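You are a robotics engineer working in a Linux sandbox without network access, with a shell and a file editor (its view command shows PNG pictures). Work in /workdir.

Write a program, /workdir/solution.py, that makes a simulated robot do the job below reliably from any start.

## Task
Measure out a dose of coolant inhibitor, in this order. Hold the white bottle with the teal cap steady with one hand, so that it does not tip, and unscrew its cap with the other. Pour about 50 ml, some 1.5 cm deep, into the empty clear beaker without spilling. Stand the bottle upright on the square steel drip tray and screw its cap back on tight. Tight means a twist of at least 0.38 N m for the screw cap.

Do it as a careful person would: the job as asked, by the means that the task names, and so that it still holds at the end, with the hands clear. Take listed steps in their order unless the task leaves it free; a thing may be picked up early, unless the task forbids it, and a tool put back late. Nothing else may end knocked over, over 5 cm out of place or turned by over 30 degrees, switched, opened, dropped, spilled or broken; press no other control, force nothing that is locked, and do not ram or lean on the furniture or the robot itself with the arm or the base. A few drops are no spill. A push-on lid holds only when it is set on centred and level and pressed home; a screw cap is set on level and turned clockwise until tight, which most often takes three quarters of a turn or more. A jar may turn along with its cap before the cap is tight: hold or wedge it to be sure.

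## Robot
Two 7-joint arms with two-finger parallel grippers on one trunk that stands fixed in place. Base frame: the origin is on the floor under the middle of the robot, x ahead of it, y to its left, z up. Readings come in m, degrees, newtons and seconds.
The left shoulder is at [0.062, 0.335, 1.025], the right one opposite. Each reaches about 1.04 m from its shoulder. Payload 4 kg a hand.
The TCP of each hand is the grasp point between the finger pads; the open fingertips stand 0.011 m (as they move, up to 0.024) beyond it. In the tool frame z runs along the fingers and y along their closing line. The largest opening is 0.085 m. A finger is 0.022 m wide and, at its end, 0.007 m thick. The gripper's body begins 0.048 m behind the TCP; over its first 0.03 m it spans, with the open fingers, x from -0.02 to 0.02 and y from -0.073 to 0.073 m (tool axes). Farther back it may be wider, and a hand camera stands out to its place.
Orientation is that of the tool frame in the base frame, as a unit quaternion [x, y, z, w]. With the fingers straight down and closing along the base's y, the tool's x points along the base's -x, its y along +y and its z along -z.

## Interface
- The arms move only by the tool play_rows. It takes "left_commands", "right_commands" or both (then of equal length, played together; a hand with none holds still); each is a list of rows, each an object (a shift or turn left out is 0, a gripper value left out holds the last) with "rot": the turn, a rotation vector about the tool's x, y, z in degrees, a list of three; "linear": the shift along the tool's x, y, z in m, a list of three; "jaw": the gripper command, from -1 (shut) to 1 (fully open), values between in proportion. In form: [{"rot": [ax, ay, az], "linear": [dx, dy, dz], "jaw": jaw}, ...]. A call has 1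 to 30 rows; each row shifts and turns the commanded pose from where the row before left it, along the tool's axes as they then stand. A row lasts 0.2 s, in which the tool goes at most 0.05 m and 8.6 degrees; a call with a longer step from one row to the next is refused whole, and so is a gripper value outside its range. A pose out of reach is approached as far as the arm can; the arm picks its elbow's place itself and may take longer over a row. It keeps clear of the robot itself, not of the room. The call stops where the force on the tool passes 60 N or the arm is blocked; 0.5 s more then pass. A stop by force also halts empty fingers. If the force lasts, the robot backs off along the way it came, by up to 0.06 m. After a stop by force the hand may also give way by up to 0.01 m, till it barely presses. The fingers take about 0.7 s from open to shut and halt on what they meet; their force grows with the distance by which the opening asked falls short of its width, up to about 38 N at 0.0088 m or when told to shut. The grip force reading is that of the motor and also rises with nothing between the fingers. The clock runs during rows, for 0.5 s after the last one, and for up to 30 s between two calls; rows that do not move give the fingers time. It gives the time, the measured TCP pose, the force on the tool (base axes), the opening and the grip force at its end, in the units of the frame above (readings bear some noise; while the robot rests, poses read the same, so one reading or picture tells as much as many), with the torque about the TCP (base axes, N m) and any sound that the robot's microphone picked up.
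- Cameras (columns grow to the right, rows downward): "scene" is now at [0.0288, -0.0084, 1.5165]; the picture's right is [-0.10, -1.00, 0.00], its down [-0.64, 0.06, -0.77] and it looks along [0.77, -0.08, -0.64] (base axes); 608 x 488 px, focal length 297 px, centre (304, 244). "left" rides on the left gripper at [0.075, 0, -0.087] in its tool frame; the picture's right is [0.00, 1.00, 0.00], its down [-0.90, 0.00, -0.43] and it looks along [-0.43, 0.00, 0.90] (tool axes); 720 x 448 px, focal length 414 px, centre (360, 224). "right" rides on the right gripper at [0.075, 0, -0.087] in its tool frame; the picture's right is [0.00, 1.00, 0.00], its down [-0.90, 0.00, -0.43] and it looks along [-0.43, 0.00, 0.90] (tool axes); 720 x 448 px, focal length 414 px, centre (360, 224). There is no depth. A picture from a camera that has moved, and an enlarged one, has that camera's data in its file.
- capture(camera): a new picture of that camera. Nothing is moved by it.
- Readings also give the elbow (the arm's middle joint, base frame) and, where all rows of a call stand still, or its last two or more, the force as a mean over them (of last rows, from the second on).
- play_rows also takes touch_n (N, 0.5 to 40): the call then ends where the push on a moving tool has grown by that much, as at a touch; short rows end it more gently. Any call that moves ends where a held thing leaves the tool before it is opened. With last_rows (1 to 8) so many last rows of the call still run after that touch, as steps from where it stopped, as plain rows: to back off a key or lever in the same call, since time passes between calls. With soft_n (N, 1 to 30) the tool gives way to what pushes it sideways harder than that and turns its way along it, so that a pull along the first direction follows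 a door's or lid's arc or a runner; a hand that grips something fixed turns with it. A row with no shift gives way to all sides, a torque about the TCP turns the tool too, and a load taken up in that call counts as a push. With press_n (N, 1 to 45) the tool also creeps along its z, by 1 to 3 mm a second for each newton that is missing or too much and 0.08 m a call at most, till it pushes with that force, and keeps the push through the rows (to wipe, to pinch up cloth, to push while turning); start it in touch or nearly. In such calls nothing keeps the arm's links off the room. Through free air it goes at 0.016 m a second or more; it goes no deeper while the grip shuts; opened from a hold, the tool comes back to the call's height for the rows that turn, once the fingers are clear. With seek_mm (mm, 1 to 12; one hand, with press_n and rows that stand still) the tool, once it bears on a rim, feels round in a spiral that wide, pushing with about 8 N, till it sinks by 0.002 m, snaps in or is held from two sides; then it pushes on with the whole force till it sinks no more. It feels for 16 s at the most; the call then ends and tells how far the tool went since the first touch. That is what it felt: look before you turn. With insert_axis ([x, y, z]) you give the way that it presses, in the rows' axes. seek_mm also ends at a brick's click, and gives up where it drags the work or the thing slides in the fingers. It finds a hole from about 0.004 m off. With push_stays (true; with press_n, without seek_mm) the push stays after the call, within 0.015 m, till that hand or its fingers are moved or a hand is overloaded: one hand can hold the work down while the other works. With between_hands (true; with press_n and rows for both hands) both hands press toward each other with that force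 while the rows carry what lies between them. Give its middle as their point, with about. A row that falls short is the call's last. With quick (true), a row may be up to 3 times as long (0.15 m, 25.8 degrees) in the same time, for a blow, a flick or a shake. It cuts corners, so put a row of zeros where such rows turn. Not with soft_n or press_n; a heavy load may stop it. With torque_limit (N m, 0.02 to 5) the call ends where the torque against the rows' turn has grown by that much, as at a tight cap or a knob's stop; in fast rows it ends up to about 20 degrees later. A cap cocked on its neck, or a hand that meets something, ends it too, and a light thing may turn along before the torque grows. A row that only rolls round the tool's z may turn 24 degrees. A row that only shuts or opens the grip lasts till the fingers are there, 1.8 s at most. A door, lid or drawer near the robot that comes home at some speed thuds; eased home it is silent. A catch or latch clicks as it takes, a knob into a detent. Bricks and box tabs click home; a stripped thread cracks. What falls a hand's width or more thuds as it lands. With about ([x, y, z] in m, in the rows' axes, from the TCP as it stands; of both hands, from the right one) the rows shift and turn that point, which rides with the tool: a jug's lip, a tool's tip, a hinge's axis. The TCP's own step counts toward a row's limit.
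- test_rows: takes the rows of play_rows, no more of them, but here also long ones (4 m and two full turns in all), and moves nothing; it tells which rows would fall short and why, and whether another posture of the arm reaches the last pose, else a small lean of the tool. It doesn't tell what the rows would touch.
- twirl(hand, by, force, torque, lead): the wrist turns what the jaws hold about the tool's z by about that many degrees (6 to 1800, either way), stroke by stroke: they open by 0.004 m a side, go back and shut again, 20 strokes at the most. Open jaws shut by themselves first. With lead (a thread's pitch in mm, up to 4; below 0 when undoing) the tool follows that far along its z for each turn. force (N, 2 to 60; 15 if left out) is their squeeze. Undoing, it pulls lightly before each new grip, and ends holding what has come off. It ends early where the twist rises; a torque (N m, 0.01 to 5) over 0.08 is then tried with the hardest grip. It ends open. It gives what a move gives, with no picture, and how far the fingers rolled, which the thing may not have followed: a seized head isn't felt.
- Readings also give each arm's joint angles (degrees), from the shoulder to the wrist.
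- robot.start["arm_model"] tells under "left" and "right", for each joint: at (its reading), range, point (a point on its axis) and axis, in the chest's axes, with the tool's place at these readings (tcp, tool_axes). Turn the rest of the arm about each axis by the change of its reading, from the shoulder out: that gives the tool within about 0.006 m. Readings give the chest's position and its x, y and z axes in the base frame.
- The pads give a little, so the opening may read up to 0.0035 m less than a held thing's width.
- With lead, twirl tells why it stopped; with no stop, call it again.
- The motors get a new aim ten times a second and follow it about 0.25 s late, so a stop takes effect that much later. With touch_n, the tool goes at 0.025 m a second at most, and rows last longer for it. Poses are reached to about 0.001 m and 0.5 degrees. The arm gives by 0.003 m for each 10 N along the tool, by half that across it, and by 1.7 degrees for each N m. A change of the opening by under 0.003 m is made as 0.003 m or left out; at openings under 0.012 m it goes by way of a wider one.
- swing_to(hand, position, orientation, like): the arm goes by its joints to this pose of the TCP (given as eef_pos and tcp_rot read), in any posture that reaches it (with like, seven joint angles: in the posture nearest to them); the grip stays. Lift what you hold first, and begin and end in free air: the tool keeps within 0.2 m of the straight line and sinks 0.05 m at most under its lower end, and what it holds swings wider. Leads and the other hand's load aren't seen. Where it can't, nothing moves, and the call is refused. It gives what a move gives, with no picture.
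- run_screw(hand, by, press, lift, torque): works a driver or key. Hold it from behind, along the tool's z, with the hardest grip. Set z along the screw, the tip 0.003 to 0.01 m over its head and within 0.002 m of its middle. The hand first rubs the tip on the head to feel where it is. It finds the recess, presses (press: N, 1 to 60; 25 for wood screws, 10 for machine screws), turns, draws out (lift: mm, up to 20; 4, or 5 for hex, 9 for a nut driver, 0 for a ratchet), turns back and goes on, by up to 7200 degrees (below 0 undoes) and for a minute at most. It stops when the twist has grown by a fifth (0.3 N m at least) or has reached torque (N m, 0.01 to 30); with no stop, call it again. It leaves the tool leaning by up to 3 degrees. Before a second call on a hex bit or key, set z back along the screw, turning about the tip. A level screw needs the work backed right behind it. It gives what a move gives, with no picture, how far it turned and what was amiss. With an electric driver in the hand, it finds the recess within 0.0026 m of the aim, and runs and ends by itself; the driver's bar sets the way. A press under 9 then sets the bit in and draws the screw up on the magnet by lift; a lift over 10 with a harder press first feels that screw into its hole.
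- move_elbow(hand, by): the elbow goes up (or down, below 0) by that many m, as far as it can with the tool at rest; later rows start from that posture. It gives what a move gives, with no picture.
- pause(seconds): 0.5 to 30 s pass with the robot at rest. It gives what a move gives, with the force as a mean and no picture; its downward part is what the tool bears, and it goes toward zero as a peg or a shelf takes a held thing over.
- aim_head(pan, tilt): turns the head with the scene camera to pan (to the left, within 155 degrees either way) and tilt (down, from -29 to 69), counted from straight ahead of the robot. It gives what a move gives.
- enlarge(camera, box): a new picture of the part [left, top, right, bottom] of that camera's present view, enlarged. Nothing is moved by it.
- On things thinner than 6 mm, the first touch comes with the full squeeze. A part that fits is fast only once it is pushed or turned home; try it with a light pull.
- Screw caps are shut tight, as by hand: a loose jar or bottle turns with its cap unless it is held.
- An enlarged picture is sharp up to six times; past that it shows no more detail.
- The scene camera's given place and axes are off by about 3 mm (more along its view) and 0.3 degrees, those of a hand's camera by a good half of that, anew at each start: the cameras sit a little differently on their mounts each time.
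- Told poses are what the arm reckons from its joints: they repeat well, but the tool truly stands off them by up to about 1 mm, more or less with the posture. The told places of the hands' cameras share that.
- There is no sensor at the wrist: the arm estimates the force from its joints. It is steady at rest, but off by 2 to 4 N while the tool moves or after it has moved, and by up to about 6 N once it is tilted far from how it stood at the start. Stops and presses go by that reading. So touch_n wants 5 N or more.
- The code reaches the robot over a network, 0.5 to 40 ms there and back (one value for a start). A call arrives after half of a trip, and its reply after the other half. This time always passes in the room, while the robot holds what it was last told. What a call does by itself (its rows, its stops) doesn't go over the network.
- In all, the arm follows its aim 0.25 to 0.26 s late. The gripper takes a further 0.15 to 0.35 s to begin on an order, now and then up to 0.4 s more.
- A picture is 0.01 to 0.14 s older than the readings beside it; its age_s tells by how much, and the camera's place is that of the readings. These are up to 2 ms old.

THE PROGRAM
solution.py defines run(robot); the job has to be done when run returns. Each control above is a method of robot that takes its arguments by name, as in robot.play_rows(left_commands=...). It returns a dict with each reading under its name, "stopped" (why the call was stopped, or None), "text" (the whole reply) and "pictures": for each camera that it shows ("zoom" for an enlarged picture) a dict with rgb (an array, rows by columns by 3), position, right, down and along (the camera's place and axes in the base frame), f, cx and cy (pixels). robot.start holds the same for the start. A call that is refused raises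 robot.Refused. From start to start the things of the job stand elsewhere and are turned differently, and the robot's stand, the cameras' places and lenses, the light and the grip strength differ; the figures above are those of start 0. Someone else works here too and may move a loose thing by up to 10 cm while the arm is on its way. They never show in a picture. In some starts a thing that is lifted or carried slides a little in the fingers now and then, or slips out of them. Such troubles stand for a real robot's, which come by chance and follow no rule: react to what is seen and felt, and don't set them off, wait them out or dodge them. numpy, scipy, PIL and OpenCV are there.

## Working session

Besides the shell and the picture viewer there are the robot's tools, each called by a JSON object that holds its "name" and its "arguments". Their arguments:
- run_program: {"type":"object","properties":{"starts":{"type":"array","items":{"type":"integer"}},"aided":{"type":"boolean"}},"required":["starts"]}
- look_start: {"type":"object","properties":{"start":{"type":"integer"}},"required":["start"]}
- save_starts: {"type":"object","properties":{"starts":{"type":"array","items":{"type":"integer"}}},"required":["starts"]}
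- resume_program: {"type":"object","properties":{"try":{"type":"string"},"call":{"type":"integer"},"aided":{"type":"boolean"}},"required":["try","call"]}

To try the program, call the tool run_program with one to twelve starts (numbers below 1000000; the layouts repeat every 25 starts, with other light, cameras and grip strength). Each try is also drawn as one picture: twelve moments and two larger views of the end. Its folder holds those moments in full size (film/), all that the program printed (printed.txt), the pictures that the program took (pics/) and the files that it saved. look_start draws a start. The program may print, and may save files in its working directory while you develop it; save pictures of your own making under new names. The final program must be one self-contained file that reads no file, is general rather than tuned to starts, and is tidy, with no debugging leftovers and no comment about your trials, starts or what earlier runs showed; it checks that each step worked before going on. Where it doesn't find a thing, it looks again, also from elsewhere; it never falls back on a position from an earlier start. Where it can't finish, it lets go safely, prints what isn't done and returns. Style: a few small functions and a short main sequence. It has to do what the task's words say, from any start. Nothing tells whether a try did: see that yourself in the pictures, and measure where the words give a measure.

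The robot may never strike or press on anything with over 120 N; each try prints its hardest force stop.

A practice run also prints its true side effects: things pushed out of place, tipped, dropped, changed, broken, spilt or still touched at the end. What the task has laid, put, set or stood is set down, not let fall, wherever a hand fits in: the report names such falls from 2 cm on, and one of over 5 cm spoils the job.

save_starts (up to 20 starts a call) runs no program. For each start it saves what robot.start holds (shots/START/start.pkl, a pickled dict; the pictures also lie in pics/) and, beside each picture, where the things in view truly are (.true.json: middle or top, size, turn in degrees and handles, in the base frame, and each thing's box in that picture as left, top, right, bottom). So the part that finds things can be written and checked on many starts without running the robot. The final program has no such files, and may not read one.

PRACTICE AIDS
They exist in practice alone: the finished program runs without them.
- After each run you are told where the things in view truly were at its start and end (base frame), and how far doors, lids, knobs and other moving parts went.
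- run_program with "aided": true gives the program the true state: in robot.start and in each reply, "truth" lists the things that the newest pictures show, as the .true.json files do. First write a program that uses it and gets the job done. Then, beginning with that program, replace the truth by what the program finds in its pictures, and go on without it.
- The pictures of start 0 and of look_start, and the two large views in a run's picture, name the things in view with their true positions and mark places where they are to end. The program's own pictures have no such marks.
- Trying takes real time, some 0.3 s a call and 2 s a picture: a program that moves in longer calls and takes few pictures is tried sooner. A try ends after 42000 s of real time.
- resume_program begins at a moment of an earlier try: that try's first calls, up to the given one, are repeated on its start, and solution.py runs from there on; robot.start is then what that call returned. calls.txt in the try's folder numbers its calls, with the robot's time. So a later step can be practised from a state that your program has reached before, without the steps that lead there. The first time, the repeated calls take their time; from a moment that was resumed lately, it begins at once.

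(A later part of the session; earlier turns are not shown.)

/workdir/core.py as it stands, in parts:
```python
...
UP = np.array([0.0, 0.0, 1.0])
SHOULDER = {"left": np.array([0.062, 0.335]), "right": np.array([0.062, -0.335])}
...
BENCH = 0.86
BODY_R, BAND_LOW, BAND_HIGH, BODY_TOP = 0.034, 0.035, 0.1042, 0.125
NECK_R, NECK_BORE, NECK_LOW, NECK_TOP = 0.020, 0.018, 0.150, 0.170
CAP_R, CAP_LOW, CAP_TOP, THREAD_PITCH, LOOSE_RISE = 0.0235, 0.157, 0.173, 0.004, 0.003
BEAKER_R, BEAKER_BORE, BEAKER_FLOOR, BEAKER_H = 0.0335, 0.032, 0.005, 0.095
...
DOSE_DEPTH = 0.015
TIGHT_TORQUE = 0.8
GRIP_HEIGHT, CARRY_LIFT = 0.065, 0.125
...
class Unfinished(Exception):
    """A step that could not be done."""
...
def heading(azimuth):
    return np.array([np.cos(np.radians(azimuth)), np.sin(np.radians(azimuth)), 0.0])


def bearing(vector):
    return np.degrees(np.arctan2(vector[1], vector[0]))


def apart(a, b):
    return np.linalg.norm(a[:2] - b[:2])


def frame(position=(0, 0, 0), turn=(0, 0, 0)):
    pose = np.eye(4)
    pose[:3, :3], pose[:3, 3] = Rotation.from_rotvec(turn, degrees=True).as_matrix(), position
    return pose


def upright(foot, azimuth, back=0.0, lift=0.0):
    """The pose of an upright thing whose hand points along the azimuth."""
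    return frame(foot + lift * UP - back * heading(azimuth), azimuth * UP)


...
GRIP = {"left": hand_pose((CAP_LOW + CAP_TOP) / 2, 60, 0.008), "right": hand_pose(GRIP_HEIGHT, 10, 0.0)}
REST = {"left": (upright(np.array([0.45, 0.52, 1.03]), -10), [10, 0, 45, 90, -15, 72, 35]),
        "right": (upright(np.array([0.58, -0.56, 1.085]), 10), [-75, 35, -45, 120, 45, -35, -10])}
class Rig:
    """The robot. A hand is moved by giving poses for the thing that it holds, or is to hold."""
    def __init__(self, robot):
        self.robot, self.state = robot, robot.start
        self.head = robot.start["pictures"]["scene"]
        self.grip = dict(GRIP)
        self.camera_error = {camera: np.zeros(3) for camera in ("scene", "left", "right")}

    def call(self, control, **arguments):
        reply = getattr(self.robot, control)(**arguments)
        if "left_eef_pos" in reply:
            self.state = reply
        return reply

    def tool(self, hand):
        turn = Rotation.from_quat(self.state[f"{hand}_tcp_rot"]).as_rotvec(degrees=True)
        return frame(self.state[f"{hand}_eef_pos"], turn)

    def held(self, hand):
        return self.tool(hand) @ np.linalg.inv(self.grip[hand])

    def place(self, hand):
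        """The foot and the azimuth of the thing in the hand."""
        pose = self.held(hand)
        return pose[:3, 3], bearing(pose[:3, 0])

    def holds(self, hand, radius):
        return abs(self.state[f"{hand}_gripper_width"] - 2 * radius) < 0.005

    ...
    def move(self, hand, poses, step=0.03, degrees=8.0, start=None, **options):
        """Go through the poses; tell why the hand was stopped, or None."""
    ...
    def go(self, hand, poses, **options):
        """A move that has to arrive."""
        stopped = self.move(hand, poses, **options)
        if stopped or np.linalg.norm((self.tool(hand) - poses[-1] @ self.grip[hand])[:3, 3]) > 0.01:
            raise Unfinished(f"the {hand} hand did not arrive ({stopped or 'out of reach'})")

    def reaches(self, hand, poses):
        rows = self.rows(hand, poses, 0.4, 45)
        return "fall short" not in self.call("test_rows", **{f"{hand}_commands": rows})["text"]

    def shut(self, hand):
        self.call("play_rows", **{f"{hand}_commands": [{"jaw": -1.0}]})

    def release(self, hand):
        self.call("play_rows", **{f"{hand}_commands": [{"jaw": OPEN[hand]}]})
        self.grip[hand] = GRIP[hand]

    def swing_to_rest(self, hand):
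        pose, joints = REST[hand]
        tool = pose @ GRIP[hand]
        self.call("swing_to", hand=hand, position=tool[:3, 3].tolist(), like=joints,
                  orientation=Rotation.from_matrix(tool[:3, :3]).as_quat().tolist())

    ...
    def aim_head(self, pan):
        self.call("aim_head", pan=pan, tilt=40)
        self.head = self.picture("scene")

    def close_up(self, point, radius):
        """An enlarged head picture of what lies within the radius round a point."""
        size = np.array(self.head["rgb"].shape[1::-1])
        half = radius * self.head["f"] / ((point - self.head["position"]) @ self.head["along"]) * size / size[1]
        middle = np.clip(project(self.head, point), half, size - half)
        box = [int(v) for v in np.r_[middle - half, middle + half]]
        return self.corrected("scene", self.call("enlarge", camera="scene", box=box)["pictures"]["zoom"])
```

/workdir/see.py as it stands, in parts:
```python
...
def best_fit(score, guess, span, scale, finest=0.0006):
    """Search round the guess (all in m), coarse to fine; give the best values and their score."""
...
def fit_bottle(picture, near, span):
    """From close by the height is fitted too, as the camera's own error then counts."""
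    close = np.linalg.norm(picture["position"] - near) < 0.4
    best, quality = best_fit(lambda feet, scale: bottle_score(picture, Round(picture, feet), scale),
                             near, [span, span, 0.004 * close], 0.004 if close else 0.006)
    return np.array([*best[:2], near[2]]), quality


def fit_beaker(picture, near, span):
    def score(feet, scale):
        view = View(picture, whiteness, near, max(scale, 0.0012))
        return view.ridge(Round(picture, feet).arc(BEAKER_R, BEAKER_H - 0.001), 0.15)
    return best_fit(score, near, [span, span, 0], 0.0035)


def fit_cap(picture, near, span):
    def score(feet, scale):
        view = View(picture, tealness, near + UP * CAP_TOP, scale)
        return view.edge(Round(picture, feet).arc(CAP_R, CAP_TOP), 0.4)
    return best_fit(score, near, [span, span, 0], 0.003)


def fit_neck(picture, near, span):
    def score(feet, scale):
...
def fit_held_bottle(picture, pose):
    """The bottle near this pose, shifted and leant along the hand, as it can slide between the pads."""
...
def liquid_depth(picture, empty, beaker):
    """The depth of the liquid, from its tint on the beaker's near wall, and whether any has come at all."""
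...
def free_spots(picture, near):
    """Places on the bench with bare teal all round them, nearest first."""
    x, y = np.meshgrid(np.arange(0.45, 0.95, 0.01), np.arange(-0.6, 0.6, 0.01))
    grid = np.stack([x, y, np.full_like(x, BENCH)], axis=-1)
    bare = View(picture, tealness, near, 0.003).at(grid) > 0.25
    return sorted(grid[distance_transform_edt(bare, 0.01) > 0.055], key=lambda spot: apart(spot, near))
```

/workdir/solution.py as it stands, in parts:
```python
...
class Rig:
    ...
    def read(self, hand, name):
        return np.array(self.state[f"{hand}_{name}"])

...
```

```bash
cd /workdir && python - <<'E'
s=open('core.py').read()
s=s.replace('''        self.camera_error = {camera: np.zeros(3) for camera in ("scene", "left", "right")}
''','''        self.camera_error = {camera: np.zeros(3) for camera in ("scene", "left", "right")}
        self.fresh_grip_look = np.eye(4)
        self.places = {}
''')
open('core.py','w').write(s)
s=open('see.py').read()
s=s.replace('''    return best_fit(score, near, [span, span, 0], 0.003)


def fit_neck''','''    return best_fit(score, near, [span, span, 0.006], 0.003, 0.0004)


def fit_neck''')
open('see.py','w').write(s)
E
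cat > job.py <<'E'


# ---------------------------------------------------------------- finding things

FITS = {"bottle": (fit_bottle, 0.6), "beaker": (fit_beaker, 0.4), "tray": (fit_tray, 0.55)}
TILES = [np.array([0.72, y, BENCH]) for y in (0.0, -0.38, 0.38)]


def glances(rig, near):
    """Pictures to search, each with the middle and the span of its search; the later ones from elsewhere."""
    if near is not None:
        yield rig.close_up(near + 0.06 * UP, 0.16), near, 0.11
    for tile in TILES:
        yield rig.close_up(tile + 0.06 * UP, 0.22), tile, 0.25
    foot, azimuth = rig.place("right")
    rig.go("right", [upright(np.array([*foot[:2], BENCH]), azimuth, lift=0.18), REST["right"][0] @ frame(turn=45 * UP)])
    for pan in (-15, 15, 0):
        rig.aim_head(pan)
        for tile in TILES:
            yield rig.close_up(tile + 0.06 * UP, 0.22) if pan else rig.picture("right"), tile, 0.25


def locate(rig, name):
    fit, least = FITS[name]
    for picture, middle, span in glances(rig, rig.places.get(name)):
        foot, quality = fit(picture, middle, span)
        if quality > least:
            rig.places[name] = foot
            return foot
    raise Unfinished(f"the {name} was not found")


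# ---------------------------------------------------------------- the bottle

WAY_IN = [(0.10, 0.16), (0.10, 0.0), (0.05, 0.0), (0.0, 0.0)]


def hand_gap(foot, azimuth, beaker):
    """The room that the open hand, coming in at this azimuth, leaves to the beaker."""
    outline = [(0.0, 0.056)] + [(s, 0.076) for s in np.arange(0.04, 0.18, 0.02)] + \
              [(s, 0.05) for s in np.arange(0.2, 0.44, 0.03)]
    return min(apart(foot - s * heading(azimuth), beaker) - r for s, r in outline) - BEAKER_R


def way_in(rig, foot, stages, lowest=-45):
    """An azimuth at which the right hand gets to this foot, clear of the beaker and easy for the arm, or None."""
    easy = bearing(foot[:2] - SHOULDER["right"]) + 15
    gaps = {a: hand_gap(foot, a, rig.places["beaker"]) for a in range(lowest, 91, 5)}
    for azimuth in sorted(gaps, key=lambda a: abs(a - easy) - 3000 * min(gaps[a], 0.025)):
        if gaps[azimuth] > 0.004 and rig.reaches("right", [upright(foot, azimuth, *stage) for stage in stages]):
            return azimuth
    return None


def close_in(rig, foot, azimuth, stages):
    """Come up to the bottle, looking at each stage, and grip it; False if it isn't there."""
    for back, lift in stages:
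        rig.go("right", [upright(foot, azimuth, back, lift)])
        seen, quality = fit_bottle(rig.picture("right"), foot, 0.02)
        if quality < 0.55 or apart(seen, foot) > (0.02 if back else 0.006):
            return False
        foot = seen
    rig.shut("right")
    rig.fresh_grip_look, quality = fit_held_bottle(rig.picture("right"), rig.held("right"))
    rig.places["bottle"] = np.array([*rig.place("right")[0][:2], foot[2]])
    return rig.holds("right", BODY_R) and quality > 0.5


def back_off(rig):
    """Open the right hand and draw it back and up from a standing bottle."""
    rig.release("right")
    foot, azimuth = rig.place("right")
    if foot[2] < BENCH + 0.15:
        back = max(0.08 - apart(foot, rig.places["bottle"]), 0.0)
        rig.go("right", [upright(foot, azimuth, back), upright(foot, azimuth, back, BENCH + 0.16 - foot[2])])


def take_bottle(rig):
    for _ in range(4):
        locate(rig, "beaker")
        foot = locate(rig, "bottle")
        azimuth = way_in(rig, foot, WAY_IN)
        if azimuth is None:
            raise Unfinished("there is no way in to the bottle")
        if close_in(rig, foot, azimuth, WAY_IN):
            return
        back_off(rig)
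    raise Unfinished("the bottle could not be gripped")


def grip_is_good(rig):
    """Allow for how the bottle has slid in the fingers; False if that is too much to work with."""
    nominal = rig.tool("right") @ np.linalg.inv(GRIP["right"])
    look, quality = fit_held_bottle(rig.picture("right"), nominal)
    if quality < 0.5 or not rig.holds("right", BODY_R):
        return False
    slide = look @ np.linalg.inv(rig.fresh_grip_look)
    rig.grip["right"] = np.linalg.inv(slide) @ GRIP["right"]
    return slide[2, 3] > -0.015 and abs(slide[0, 2]) < 0.15


def lower(rig, hand, foot, azimuth):
    """Go down till the held thing stands; tell whether it was felt to."""
    return bool(rig.move(hand, [upright(foot, azimuth, lift=-0.01)], step=0.004, touch_n=6))


def stand_bottle(rig, foot, azimuth):
    """Stand the carried bottle on this foot."""
    rig.go("right", [upright(foot, azimuth, lift=CARRY_LIFT)], step=0.02, degrees=6)
    for lift in (0.06, 0.015):
        if not grip_is_good(rig):
            break
        rig.go("right", [upright(foot, azimuth, lift=lift)], step=0.015)
    lower(rig, "right", foot, azimuth)
    rig.places["bottle"] = foot


def lift_bottle(rig):
    """Lift the bottle clear of everything; where it slips, stand it back and take it anew."""
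    for _ in range(4):
        foot, azimuth = rig.place("right")
        for lift, step in ((0.025, 0.005), (0.06, 0.008), (CARRY_LIFT, 0.015)):
            if rig.move("right", [upright(foot, azimuth, lift=lift)], step=step) or not grip_is_good(rig):
                break
        else:
            return
        if rig.state["right_gripper_width"] > NECK_R:
            lower(rig, "right", foot, azimuth)
        back_off(rig)
        take_bottle(rig)
    raise Unfinished("the bottle keeps slipping")


def regrip_bottle(rig):
    """Let the bottle settle on its foot and hold it anew."""
    foot, azimuth = rig.places["bottle"], rig.place("right")[1]
    rig.release("right")
    if not close_in(rig, foot, azimuth, WAY_IN[-1:]):
        back_off(rig)
        take_bottle(rig)


def draw_bottle_near(rig):
    """Where the left hand can't work the cap as the bottle is held, stand it on a bare spot where it can."""
    def handy(foot, azimuth):
        return apart(foot, SHOULDER["left"]) < 0.75 and azimuth is not None and azimuth > 14

    if handy(*rig.place("right")):
        return
    lift_bottle(rig)
    beaker = locate(rig, "beaker")
    for spot in free_spots(rig.picture("scene"), np.array([0.67, 0.03, BENCH])):
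        if apart(spot, beaker) > 0.13 and handy(spot, 15):
            azimuth = way_in(rig, spot, [(0, CARRY_LIFT), (0, 0), (0.08, 0)], lowest=15)
            if azimuth is not None:
                stand_bottle(rig, spot, azimuth)
                return regrip_bottle(rig)
    raise Unfinished("there is no bare spot in reach of both hands")


def stand_on_tray(rig):
    for _ in range(4):
        tray = locate(rig, "tray")
        spot = tray - 0.035 * heading(bearing(tray[:2] - SHOULDER["right"]))
        azimuth = way_in(rig, spot, [(0, CARRY_LIFT), (0, 0)], lowest=10)
        if azimuth is None:
            raise Unfinished("the tray is out of reach")
        rig.go("right", [upright(spot, azimuth, lift=CARRY_LIFT)], step=0.02, degrees=6)
        if apart(locate(rig, "tray"), tray) < 0.015:
            stand_bottle(rig, spot, azimuth)
            return regrip_bottle(rig)
    raise Unfinished("the tray does not stay in its place")


# ---------------------------------------------------------------- the cap

def sweep(foot, start, end, pitch=0.0):
    """Poses that turn the cap about its axis, rising with a thread of this pitch."""
    azimuths = np.linspace(start, end, int(abs(end - start) / 8) + 2)
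    return [upright(foot, a, lift=pitch * (a - start) / 360) for a in azimuths]


def stroke_ends(rig, foot):
    """The left hand's azimuths at the ends of a stroke: round its arm's line, short of the other hand."""
    middle = bearing(foot[:2] - SHOULDER["left"])
    for half in (48, 36, 24):
        high = min(middle + half, rig.place("right")[1] - 5)
        ends = high - 2 * half, high
        if rig.reaches("left", [upright(foot, high, lift=0.05), *sweep(foot, *ends[::-1])[::2]]):
            return ends
    raise Unfinished("the cap is out of reach")


def see_cap(rig, foot):
    seen, quality = fit_cap(rig.picture("left"), foot, 0.012)
    if quality < 0.4:
        raise Unfinished("the cap is not where it should be")
    return seen


def sight_cap(rig, foot, low, high):
    """Look at the cap from both ends of the stroke, which tells its place from the camera's own error."""
    rig.go("left", [upright(foot, high, lift=0.09), upright(foot, high, lift=0.035)])
    first = see_cap(rig, foot)
    rig.go("left", sweep(foot + 0.035 * UP, high, low))
    second = see_cap(rig, foot)
    at_high, at_low = (frame(turn=a * UP)[:3, :3] for a in (high, low))
    error = np.linalg.lstsq(at_high - at_low, first - second, rcond=1e-6)[0]
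    error[2] = (first[2] + second[2]) / 2 - foot[2]
    rig.camera_error["left"] += error @ GRIP["left"][:3, :3]
    return (first + second - (at_high + at_low) @ error) / 2


def twist(rig, foot, start, end, **options):
    """Grip the cap and turn it along its thread; tell why it stopped, or None."""
    rig.shut("left")
    if not rig.holds("left", CAP_R):
        raise Unfinished("the fingers missed the cap")
    poses = sweep(foot, start, end, THREAD_PITCH)
    return rig.move("left", poses[1:], start=poses[0], **options)


def look_at_neck(rig, foot, azimuth):
    """With the cap held aside, see how it lies in the fingers and where the open neck is."""
    rig.go("left", [upright(foot, azimuth, 0.06, 0.035)])
    picture = rig.picture("left")
    cap, cap_quality = fit_cap(picture, rig.place("left")[0], 0.012)
    if cap_quality < 0.3 or not rig.holds("left", CAP_R):
        raise Unfinished("the cap has slipped from the fingers")
    rig.grip["left"] = np.linalg.inv(upright(cap, azimuth)) @ rig.tool("left")
    neck, neck_quality = fit_neck(picture, foot, 0.012)
    if neck_quality < 0.4:
        raise Unfinished("the bottle's mouth was not seen")
    return neck


def unscrew(rig):
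    low, high = stroke_ends(rig, rig.places["bottle"])
    foot = sight_cap(rig, rig.places["bottle"], low, high)
    for turned in np.arange(0, 1100, high - low):
        cap = foot + UP * min(THREAD_PITCH * turned / 360, LOOSE_RISE)
        rig.go("left", sweep(cap, rig.place("left")[1], low))
        if twist(rig, cap, low, high):
            raise Unfinished("the cap does not turn")
        if turned + high - low > 300 and not rig.move("left", [upright(cap, high, lift=0.012)], step=0.0015, touch_n=8):
            rig.go("left", [upright(foot, high, lift=0.035)], step=0.008)
            look_at_neck(rig, foot, high)
            return rig.go("left", [upright(foot, high, 0.06, 0.14), REST["left"][0]])
        rig.release("left")
    raise Unfinished("the cap does not come off")


def seat_cap(rig, foot, azimuth):
    """Set the cap on the neck and let it settle there; give the foot under the neck."""
    for _ in range(4):
        neck = look_at_neck(rig, foot, azimuth)
        rig.go("left", [upright(neck, azimuth, lift=0.035), upright(neck, azimuth, lift=0.022)], step=0.015)
        rig.move("left", [upright(neck, azimuth, lift=-0.004)], step=0.002, touch_n=6)
        if rig.place("left")[0][2] < foot[2] + LOOSE_RISE + 0.005:
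            rig.release("left")
            return neck
        rig.go("left", [upright(neck, azimuth, lift=0.035)], step=0.008)
    raise Unfinished("the cap does not go onto the neck")


def screw_on(rig):
    foot = rig.places["bottle"]
    low, high = stroke_ends(rig, foot)
    rig.go("left", [upright(foot, high, 0.06, 0.14)])
    foot = seat_cap(rig, foot, high)
    turned = 0.0
    while turned < 1100:
        cap = foot + UP * max(LOOSE_RISE - THREAD_PITCH * turned / 360, 0.0)
        rig.go("left", sweep(cap, rig.place("left")[1], high))
        stopped = twist(rig, cap, high, low, degrees=4, torque_limit=TIGHT_TORQUE)
        stroke = high - rig.place("left")[1]
        turned += stroke
        rig.release("left")
        if stopped and stroke < 15:
            return
    raise Unfinished("the cap does not come tight")


# ---------------------------------------------------------------- pouring

def pouring(beaker, azimuth, tilt):
    """The bottle tilted to the hand's left, its lip over the beaker and as low as the hand allows."""
    above = np.interp(tilt, [0, 40, 50, 60, 70, 80, 90], [0.20, 0.16, 0.11, 0.06, 0.032, 0.019, 0.014])
    lip = beaker + UP * (BEAKER_H + above) - 0.012 * heading(azimuth + 90)
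    return upright(lip, azimuth) @ frame(turn=(-tilt, 0, 0)) @ frame((0, -NECK_R, -NECK_TOP))


def tip(rig, beaker, azimuth, start, end, degrees=5):
    tilts = np.linspace(start, end, int(abs(end - start) / degrees - 1e-6) + 2)[1:]
    rig.go("right", [pouring(beaker, azimuth, tilt) for tilt in tilts])


def trim_head(rig):
    """Learn the head camera's error from where it sees the mouth of the upright bottle in the hand."""
    foot = rig.place("right")[0]
    picture = rig.close_up(foot + NECK_TOP * UP, 0.07)
    seen, quality = fit_neck(picture, foot, 0.02)
    if quality > 0.4:
        ray = foot + NECK_TOP * UP - picture["position"]
        rig.camera_error["scene"] += seen - foot - ray * (ray @ (seen - foot)) / (ray @ ray)


def line_up(rig):
    """Bring the half tilted bottle over the beaker; give the beaker's foot and the hand's azimuth."""
    for _ in range(4):
        beaker = locate(rig, "beaker")
        azimuth = next((a for a in (0, 10, 20, 30, 40, -10, 50, 60)
                        if rig.reaches("right", [pouring(beaker, a, t) for t in range(0, 101, 10)])), None)
        if azimuth is None:
            raise Unfinished("the beaker is out of reach")
        rig.go("right", [pouring(beaker, azimuth, 0)], step=0.02, degrees=6)
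        grip_is_good(rig)
        trim_head(rig)
        tip(rig, beaker, azimuth, 0, 40)
        seen, quality = fit_beaker(rig.close_up(beaker + 0.05 * UP, 0.085), beaker, 0.025)
        if quality > 0.4:
            return seen, azimuth
        tip(rig, beaker, azimuth, 40, 0)
        rig.go("right", [pouring(beaker - 0.15 * heading(azimuth + 90), azimuth, 0)], step=0.02)
    raise Unfinished("the beaker was not seen under the bottle")


def pour(rig):
    lift_bottle(rig)
    beaker, azimuth = line_up(rig)
    tilt, depth, rise, wet = 50, 0.0, 0.0, False
    tip(rig, beaker, azimuth, 40, tilt)
    empty = rig.close_up(beaker + 0.05 * UP, 0.085)
    while depth + rise < DOSE_DEPTH and tilt < 100:
        if rise < 0.001:
            step = 1 if wet else 2
            tip(rig, beaker, azimuth, tilt, tilt + step)
            tilt += step
        else:
            rig.call("pause", seconds=0.5)
        seen, wet = liquid_depth(rig.close_up(beaker + 0.05 * UP, 0.085), empty, beaker)
        depth, rise = seen, min(seen - depth, 0.003)
    tip(rig, beaker, azimuth, tilt, 50)
    depth, _ = liquid_depth(rig.close_up(beaker + 0.05 * UP, 0.085), empty, beaker)
    tip(rig, beaker, azimuth, 50, 0)
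    print(f"The dose stands {1000 * depth:.0f} mm deep.")


# ---------------------------------------------------------------- the job

def look_round(rig):
    for hand in REST:
        rig.swing_to_rest(hand)
    rig.aim_head(0)


def let_go(rig):
    rig.release("left")
    foot, azimuth = rig.place("left")
    rig.go("left", [upright(foot, azimuth, lift=0.1), REST["left"][0]])
    back_off(rig)


STEPS = [("look round", look_round), ("take hold of the bottle", take_bottle),
         ("bring it in reach of both hands", draw_bottle_near), ("unscrew the cap", unscrew),
         ("pour the dose", pour), ("stand the bottle on the tray", stand_on_tray), ("screw the cap on tight", screw_on)]


def run(robot):
    rig = Rig(robot)
    for number, (_, step) in enumerate(STEPS):
        try:
            step(rig)
        except (Unfinished, robot.Refused) as trouble:
            print(f"Stopped, as {trouble}. Not done: {', '.join(name for name, _ in STEPS[number:])}.")
            break
    let_go(rig)
E
cat > dev.py <<'E'


# ======== dev logging
import builtins, time as _time, json as _json, traceback as _tb
_LOG=open('log.txt','w'); _T0=_time.time(); TRUTH={}; _S={'t':0,'n':0,'rig':None}
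NAMES={'inhibitor bottle':'bottle','screw cap':'cap','clean beaker':'beaker','drip tray':'tray'}
def print(*a):
    builtins.print('[%4.0f %5.1f #%d]'%(_time.time()-_T0,_S['t'],_S['n']),*a,file=_LOG,flush=True)
def mm(v,k=1): return np.round(np.asarray(v,float)*1e3,k).tolist()
def _note(r):
    for t in r.get('truth',[]) or []:
        if 'centre' in t and t['name'] in NAMES:
            n=NAMES[t['name']]
            if n in('beaker','tray') and n in TRUTH and apart(np.array(t['centre']),np.array(TRUTH[n]['centre']))>0.003: print('   MOVED',n,TRUTH[n]['centre'],t['centre'],t['tilt'])
            TRUTH[n]=t
def foot_of(n):
    t=TRUTH[n]; return np.array([t['centre'][0],t['centre'][1],t['foot_top_z'][0]])
_call=Rig.call
def _logged(self,control,**k):
    _S['rig']=self; _S['n']+=1
    r=_call(self,control,**k); _note(r); _S['t']=r.get('time_s',_S['t'])
    extra=[(a,r[a]) for a in r if any(w in a for w in ('sound','reach','short','heard','microphone'))]
    if r.get('stopped') or (extra and control!='test_rows'): print('   !',control,str(r.get('stopped'))[:110],extra)
    if control=='test_rows' and 'fall short' in r['text']: print('   (no reach)',r['text'][:0])
    if r.get('pictures') and r.get('truth'):
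        with open('truth.jsonl','a') as f:
            f.write(_json.dumps({'n':_S['n'],'cam':list(r['pictures'])[0],'truth':[t for t in r['truth'] if t['name'] in NAMES]})+'\n')
    return r
Rig.call=_logged
def hand(h):
    L=_S['rig'].state; f,a=_S['rig'].place(h)
    return '%s %s az%.1f F%s T%s w%.4f q%s'%(h[0],mm(f),a,L[h+'_force'],L[h+'_torque'],L[h+'_gripper_width'],np.round(L[h+'_joint angles']).astype(int).tolist())
def capstate():
    if 'cap' not in TRUTH or 'bottle' not in TRUTH: return ''
    c,b=TRUTH['cap'],TRUTH['bottle']
    return 'cap-b %s yaw %s/%s tilt %s/%s bz %s'%(mm(np.subtract(c['centre'],b['centre'])-[0,0,.08],0),c['yaw'],b['yaw'],c['tilt'],b['tilt'],b['foot_top_z'][0])
def wrap(name,after):
    f=globals()[name]
    def g(*a,**k):
        try: r=f(*a,**k)
        except Exception as e:
            print(name,'RAISED',repr(e)); raise
        s=after(r,*a,**k)
        if s is not None: print(name,s)
        return r
    globals()[name]=g; return g
def _err(n,dz=0):
    def f(r,pic,near,span):
        if r[1]<0.25 and span>0.2: return None
        e=mm(r[0]-foot_of(n)+[0,0,dz]) if n in TRUTH else ''
        return '%s q%.2f moved %s err %s'%(mm(r[0],0),r[1],mm(r[0]-near) if span<0.2 else '',e)
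    return f
for _n in ('bottle','beaker','tray'): FITS[_n]=(wrap('fit_'+_n,_err(_n)),FITS[_n][1])
wrap('fit_cap',_err('cap',0.157)); wrap('fit_neck',_err('bottle'))
wrap('fit_held_bottle',lambda r,p,pose:'q%.2f'%r[1] if r[1]<0.75 else None)
def _g(r,rig):
    M=GRIP['right']@np.linalg.inv(rig.grip['right']); c=(rig.held('right')@[0,0,.085,1])[:3]
    return '%s slide %s lean %.1f'%(r,mm(M[:3,3]),np.degrees(M[0,2]))+(' err %s'%mm(c-TRUTH['bottle']['centre']) if 'bottle' in TRUTH else '') if (not r or abs(M[2,3])>0.001) else None
wrap('grip_is_good',_g)
wrap('way_in',lambda r,*a,**k:r); wrap('stroke_ends',lambda r,*a:np.round(r))
wrap('close_in',lambda r,*a:'%s %s'%(r,hand('right'))); wrap('lower',lambda r,rig,h,foot,az:'%s dz %s'%(r,mm(rig.place(h)[0][2]-foot[2])))
wrap('sight_cap',lambda r,rig,*a:'%s camerr %s'%(mm(r),mm(rig.camera_error['left'])))
wrap('trim_head',lambda r,rig:mm(rig.camera_error['scene']))
wrap('line_up',lambda r,rig:'az %s %s'%(r[1],hand('right')))
def _tw(r,rig,*a,**k):
    s=hand('left')+' | R F%s T%s'%(rig.state['right_force'],rig.state['right_torque'])
    if TRUTH and PEEK: rig.picture('left'); s+='\n          '+capstate()
    return s
wrap('twist',_tw); wrap('seat_cap',_tw)
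wrap('liquid_depth',lambda r,*a:'%.1f wet %s tilt %.1f'%(r[0]*1e3,r[1],np.degrees(np.arccos(_S['rig'].held('right')[2,2]))))
PEEK=True
def _step(name,f):
    def g(rig):
        print('==',name)
        try: return f(rig)
        except Unfinished: raise
        except Exception: print(_tb.format_exc()); raise
    return name,g
E
cat > dry.py <<'E'
def pour(rig):
    lift_bottle(rig)
    beaker, azimuth = line_up(rig)
    tip(rig, beaker, azimuth, 40, 0)
STEPS[4]=('dry pour',pour)
E
cat > mk.sh <<'E'
#!/bin/bash
cd /workdir; cat core.py see.py job.py dev.py "$@" > solution.py; echo 'STEPS=[_step(*s) for s in STEPS]' >> solution.py; python -m py_compile solution.py
E
chmod +x mk.sh; ./mk.sh dry.py
```

```text
(no output)
```

{"name": "run_program", "arguments": {"starts": [0,1,6], "aided": true}}

```text
start 0: the program ran to its end; ended at 205 s after 139 calls; force stops 0; side effects: none; picture: runs/013_start0/film.png
truly, at the start (base frame, m): inhibitor bottle middle [0.718, -0.195, 0.945], turned -144.0 degrees; clean beaker middle [0.711, -0.304, 0.908], turned -146.0 degrees; drip tray top [0.646, 0.204, 0.867], turned 15.0 degrees; screw cap middle [0.718, -0.195, 1.025], turned -144.0 degrees; drip tray middle [0.646, 0.204, 0.869], turned 15.0 degrees
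truly, at the end (base frame, m): inhibitor bottle middle [0.621, 0.183, 0.953], turned -67.0 degrees; drip tray top [0.646, 0.204, 0.867], turned 15.0 degrees; screw cap middle [0.621, 0.183, 1.033], turned 43.0 degrees; drip tray middle [0.646, 0.204, 0.869], turned 15.0 degrees; relay middle [0.9, 0.13, 0.887], turned -74.0 degrees; relay middle [0.9, 0.205, 0.887], turned -82.0 degrees; fuse middle [0.87, -0.062, 0.876], turned -90.0 degrees; relay middle [0.9, 0.28, 0.887], turned -90.0 degrees
truly, parts that move: fuse tester power switch turns from 0 (shut) to 50 (open) degrees: -0 at the start, -0 to -0 on the way, -0 at the end; fuse tester test button slides from 0 (shut) to 4 (open) mm: -0 at the start, -0 to -0 on the way, -0 at the end; relay tester test button slides from 0 (shut) to 4 (open) mm: -0 at the start, -0 to -0 on the way, -0 at the end; relay tester volts dial turns from 0 (shut) to 140 (open) degrees: 0 at the start, 0 to 0 on the way, 0 at the end; relay tester power switch turns from 0 (shut) to 50 (open) degrees: -0 at the start, -0 to -0 on the way, -0 at the end; marker printer power switch turns from 0 (shut) to 50 (open) degrees: -0 at the start, -0 to -0 on the way, -0 at the end; marker printer print button slides from 0 (shut) to 4 (open) mm: -0 at the start, -0 to -0 on the way, -0 at the end

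start 1: the program ran to its end; ended at 181 s after 116 calls; force stops 0; side effects: none; picture: runs/013_start1/film.png
truly, at the start (base frame, m): inhibitor bottle middle [0.669, -0.032, 0.945], turned -91.0 degrees; clean beaker middle [0.665, -0.196, 0.908], turned 174.0 degrees; drip tray top [0.682, 0.278, 0.867], turned -19.0 degrees; screw cap middle [0.669, -0.032, 1.025], turned -91.0 degrees
truly, at the end (base frame, m): inhibitor bottle middle [0.661, 0.255, 0.953], turned -70.0 degrees; clean beaker middle [0.665, -0.196, 0.908], turned 174.0 degrees; drip tray top [0.682, 0.278, 0.867], turned -19.0 degrees; screw cap middle [0.661, 0.255, 1.033], turned 43.0 degrees; drip tray middle [0.682, 0.278, 0.869], turned -19.0 degrees; fuse middle [0.783, 0.05, 0.876], turned -90.0 degrees; relay middle [0.9, 0.18, 0.887], turned -74.0 degrees; fuse middle [0.853, 0.05, 0.874], turned -90.0 degrees; relay middle [0.9, 0.255, 0.887], turned -82.0 degrees; relay middle [0.9, 0.33, 0.887], turned -90.0 degrees; picking bin middle [0.823, -0.13, 0.895], turned -90.0 degrees
truly, parts that move: fuse tester power switch turns from 0 (shut) to 50 (open) degrees: -0 at the start, -0 to -0 on the way, -0 at the end; relay tester test button slides from 0 (shut) to 4 (open) mm: -0 at the start, -0 to -0 on the way, -0 at the end; relay tester volts dial turns from 0 (shut) to 140 (open) degrees: 0 at the start, 0 to 0 on the way, 0 at the end; fuse tester test button slides from 0 (shut) to 4 (open) mm: -0 at the start, -0 to -0 on the way, -0 at the end; relay tester power switch turns from 0 (shut) to 50 (open) degrees: -0 at the start, -0 to -0 on the way, -0 at the end

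start 6: the program ran to its end; ended at 231 s after 164 calls; force stops 0; side effects: none; picture: runs/013_start6/film.png
truly, at the start (base frame, m): inhibitor bottle middle [0.741, -0.204, 0.945], turned 84.0 degrees; clean beaker middle [0.767, -0.401, 0.908], turned -95.0 degrees; drip tray top [0.676, 0.173, 0.867], turned -170.0 degrees; screw cap middle [0.741, -0.204, 1.025], turned 84.0 degrees
truly, at the end (base frame, m): inhibitor bottle middle [0.656, 0.15, 0.953], turned 102.0 degrees; drip tray top [0.676, 0.173, 0.867], turned -170.0 degrees; screw cap middle [0.656, 0.15, 1.033], turned -148.0 degrees; drip tray middle [0.676, 0.173, 0.869], turned -170.0 degrees; relay middle [0.9, 0.08, 0.887], turned -74.0 degrees; relay middle [0.9, 0.155, 0.887], turned -82.0 degrees; relay middle [0.9, 0.23, 0.887], turned -90.0 degrees; fuse middle [0.87, -0.112, 0.876], turned -90.0 degrees; fuse middle [0.94, -0.112, 0.874], turned -90.0 degrees
truly, parts that move: fuse tester power switch turns from 0 (shut) to 50 (open) degrees: -0 at the start, -0 to -0 on the way, -0 at the end; fuse tester test button slides from 0 (shut) to 4 (open) mm: -0 at the start, -0 to -0 on the way, -0 at the end; relay tester test button slides from 0 (shut) to 4 (open) mm: -0 at the start, -0 to -0 on the way, -0 at the end; relay tester volts dial turns from 0 (shut) to 140 (open) degrees: 0 at the start, 0 to 0 on the way, 0 at the end; relay tester power switch turns from 0 (shut) to 50 (open) degrees: -0 at the start, -0 to -0 on the way, -0 at the end; marker printer power switch turns from 0 (shut) to 50 (open) degrees: -0 at the start, -0 to -0 on the way, -0 at the end; marker printer print button slides from 0 (shut) to 4 (open) mm: -0 at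 the start, -0 to -0 on the way, -0 at the end
```

```bash
cd /workdir; cut -c1-260 runs/013_start0/log.txt
```

```text
[   0   0.0 #0] == look round
[  21  16.4 #4] == take hold of the bottle
[  22  16.4 #6] fit_beaker [704.0, -300.0, 860.0] q1.00 moved  err [-6.7, 3.8, 0.0]
[  23  16.4 #7] fit_bottle [712.0, -192.0, 860.0] q0.95 moved  err [-6.0, 3.3, 0.0]
[  24  16.4 #8] way_in -25
[  30  21.9 #10] fit_bottle [719.0, -195.0, 860.0] q0.94 moved [6.9, -3.6, 0.0] err [0.9, -0.3, 0.0]
[  33  24.5 #12] fit_bottle [720.0, -195.0, 860.0] q0.91 moved [1.1, 0.1, 0.0] err [2.0, -0.2, 0.0]
[  35  25.5 #14] fit_bottle [719.0, -195.0, 860.0] q0.98 moved [-0.5, 0.0, 0.0] err [1.5, -0.2, 0.0]
[  37  26.6 #16] fit_bottle [720.0, -195.0, 860.0] q0.93 moved [0.1, 0.3, 0.0] err [1.6, 0.1, 0.0]
[  41  28.3 #18] close_in True r [719.2, -195.2, 860.7] az-25.0 F[-0.3, -1.8, 0.5] T[0.0, -0.13, 0.07] w0.0668 q[44, 55, 15, 103, -69, -59, 17]
[  41  28.3 #18] == bring it in reach of both hands
[  55  33.8 #25] fit_beaker [794.0, -296.0, 860.0] q-0.01 moved [90.1, 3.8, 0.0] err [83.4, 7.5, 0.0]
[  82  41.9 #33] fit_beaker [706.0, -300.0, 860.0] q1.00 moved  err [-5.1, 4.4, 0.0]
[  84  41.9 #35] way_in 45
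[ 119  55.5 #42]    ! play_rows stopped in row 7 (right hand): the force on the tool changed by as much as was asked; the commanded pose now l []
[ 119  55.5 #42] lower True dz 0.8
[ 127  57.4 #45] fit_bottle [671.0, 31.0, 860.0] q0.91 moved [0.9, 1.3, 0.0] err [-0.1, 1.3, 0.0]
[ 133  59.3 #47] close_in True r [670.3, 29.8, 860.0] az45.1 F[1.2, -0.2, 0.1] T[0.31, -0.32, 0.07] w0.0668 q[4, 56, -23, 111, 27, -58, 10]
[ 133  59.3 #47] == unscrew the cap
[ 133  59.3 #48] stroke_ends [-75.  21.]
[ 147  64.2 #50] fit_cap [670.0, 29.0, 861.0] q0.80 moved [-0.5, -0.9, 0.9] err [-1.2, -1.1, 0.9]
[ 156  67.6 #52] fit_cap [670.0, 30.0, 860.0] q0.84 moved [-0.2, 0.7, -0.4] err [-0.9, 0.5, -0.4]
[ 156  67.6 #52] sight_cap [670.7, 29.5, 860.0] camerr [-0.8, 0.3, -0.8]
[ 176  74.1 #56] twist l [670.2, 29.5, 861.6] az21.1 F[0.3, -1.2, -1.7] T[0.05, -0.11, 0.12] w0.0464 q[40, 40, 6, 57, 22, 67, -63] | R F[0.2, 0.3, 1.8] T[0.19, -0.26, 0.09]
          cap-b [0.0, 0.0, 1.0] yaw 22.0/-74.0 tilt 0/0 bz 0.86
[ 199  83.6 #61] twist l [669.8, 30.3, 861.9] az21.4 F[-0.7, -1.6, -1.5] T[0.2, 0.11, -0.07] w0.0464 q[40, 40, 7, 58, 22, 67, -63] | R F[2.8, 2.2, 2.9] T[0.01, -0.33, 0.04]
          cap-b [0.0, 1.0, 3.0] yaw 118.0/-74.0 tilt 0/0 bz 0.86
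[ 221  92.6 #66] twist l [669.9, 27.7, 863.9] az21.2 F[-2.9, -0.6, 0.0] T[0.17, -0.53, -0.13] w0.0467 q[40, 40, 6, 58, 22, 67, -64] | R F[2.3, 1.9, 0.9] T[0.29, -0.13, 0.08]
          cap-b [1.0, -1.0, 5.0] yaw -147.0/-74.0 tilt 1/0 bz 0.86
[ 242 101.8 #71] twist l [670.8, 30.3, 864.9] az21.6 F[-1.6, 0.1, 1.4] T[-0.01, -0.19, -0.09] w0.0464 q[41, 40, 8, 57, 21, 67, -63] | R F[4.1, 0.1, 2.4] T[0.13, 0.01, 0.32]
          cap-b [1.0, 0.0, 5.0] yaw -50.0/-74.0 tilt 0/1 bz 0.86
[ 252 105.9 #75] fit_cap [615.0, 9.0, 895.0] q0.85 moved [1.3, -0.1, 0.1] err [0.4, 0.3, 0.1]
[ 252 105.9 #75] fit_neck [671.0, 30.0, 860.0] q0.95 moved [0.4, 0.9, 0.0] err [0.1, 0.4, 0.0]
[ 264 111.2 #76] == dry pour
[ 285 117.2 #83] fit_beaker [707.0, -299.0, 860.0] q0.46 moved [1.4, 0.3, 0.0] err [-3.7, 4.7, 0.0]
[ 299 121.9 #87] fit_neck [703.0, -326.0, 985.0] q0.87 moved [-6.1, 4.6, 0.0] err [-6.3, 4.7, 0.2]
[ 299 121.9 #87] trim_head [-0.6, 2.1, -2.9]
[ 306 124.3 #89] fit_beaker [710.0, -303.0, 860.0] q0.99 moved [2.7, -4.0, 0.0] err [-1.0, 0.7, 0.0]
[ 306 124.3 #89] line_up az 0 r [707.8, -435.4, 997.0] az0.1 F[1.2, -3.5, -3.8] T[0.24, 0.04, 0.27] w0.0665 q[-3, 33, 3, 126, 0, -61, 38]
[ 311 126.5 #90] == stand the bottle on the tray
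[ 312 126.5 #91] fit_tray [647.0, 204.0, 867.0] q0.53 moved  err [1.1, -0.0, 7.0]
[ 313 126.5 #92] fit_tray [882.0, -462.0, 867.0] q0.51 moved  err [235.5, -666.5, 7.0]
[ 315 126.5 #93] fit_tray [644.0, 205.0, 867.0] q0.64 moved  err [-1.6, 1.5, 7.0]
[ 317 126.5 #94] way_in 60
[ 332 133.6 #96] fit_tray [643.0, 204.0, 867.0] q0.71 moved [-1.7, -1.8, 0.0] err [-3.3, -0.3, 7.0]
[ 349 140.0 #102]    ! play_rows stopped in row 6 (right hand): the force on the tool changed by as much as was asked; the commanded pose now l []
[ 349 140.0 #102] lower True dz 1.0
[ 357 142.6 #105] fit_bottle [619.0, 184.0, 867.0] q0.96 moved [0.4, 2.3, 0.0] err [0.1, 0.9, -1.0]
[ 363 144.5 #107] close_in True r [618.7, 181.8, 865.9] az60.7 F[0.3, 0.1, 1.5] T[0.3, -0.3, 0.01] w0.0665 q[13, 59, -29, 99, 34, -46, 8]
[ 363 144.5 #107] == screw the cap on tight
[ 363 144.5 #108] stroke_ends [-63.  33.]
[ 378 149.3 #111] fit_cap [568.0, 150.0, 902.0] q0.86 moved [-0.2, 0.0, -0.6] err [0.4, 0.7, 0.0]
[ 378 149.3 #111] fit_neck [620.0, 184.0, 867.0] q0.93 moved [0.9, 1.9, 0.0] err [0.6, 0.7, -1.0]
[ 388 154.2 #113]    ! play_rows stopped in row 13 (left hand): the force on the tool changed by as much as was asked; the commanded pose now l []
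[ 391 155.3 #115] seat_cap l [617.9, 183.0, 871.2] az32.9 F[-0.1, 0.0, 1.7] T[0.31, 0.02, 0.0] w0.0683 q[31, 26, 3, 81, 29, 61, -73] | R F[1.3, 1.0, 0.1] T[0.44, -0.34, 0.18]
          cap-b [0.0, 0.0, 3.0] yaw -40.0/-59.0 tilt 0/0 bz 0.868
[ 411 163.8 #119] twist l [620.3, 183.5, 869.1] az-63.7 F[-1.7, -3.9, 1.1] T[-0.05, -0.29, 0.21] w0.0464 q[-25, 33, -43, 80, -2, 56, 55] | R F[0.9, 3.4, 1.0] T[0.21, -0.3, -0.01]
          cap-b [0.0, 1.0, 2.0] yaw -136.0/-59.0 tilt 0/0 bz 0.868
[ 442 175.7 #124] twist l [619.4, 184.6, 867.8] az-63.2 F[0.2, -4.3, 0.7] T[0.35, -0.12, 0.14] w0.0467 q[-16, 29, -26, 80, -15, 58, 64] | R F[-0.8, 1.7, 3.1] T[-0.05, -0.19, -0.08]
          cap-b [0.0, 1.0, 1.0] yaw 128.0/-59.0 tilt 0/0 bz 0.868
[ 475 188.1 #128]    ! play_rows stopped in row 23 (left hand): the torque grew by the amount asked; the commanded pose is now the measured one []
[ 476 188.1 #129] twist l [619.1, 182.2, 866.7] az-49.2 F[0.1, 0.9, 1.6] T[0.25, 0.04, -0.33] w0.0464 q[2, 22, -1, 88, -27, 51, 59] | R F[2.0, 0.0, 0.9] T[0.36, -0.37, 0.52]
          cap-b [0.0, 0.0, -0.0] yaw 47.0/-62.0 tilt 0/0 bz 0.868
[ 489 195.1 #133]    ! play_rows stopped in row 3 (left hand): the torque grew by the amount asked; the commanded pose is now the measured one []
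[ 489 195.1 #134] twist l [621.4, 183.1, 868.0] az30.0 F[0.9, 0.8, 0.7] T[0.16, -0.09, -0.35] w0.0467 q[60, 31, 53, 85, -5, 53, -44] | R F[0.5, 0.2, 0.2] T[0.35, -0.47, 0.45]
          cap-b [0.0, 0.0, 1.0] yaw 44.0/-66.0 tilt 0/0 bz 0.868
```

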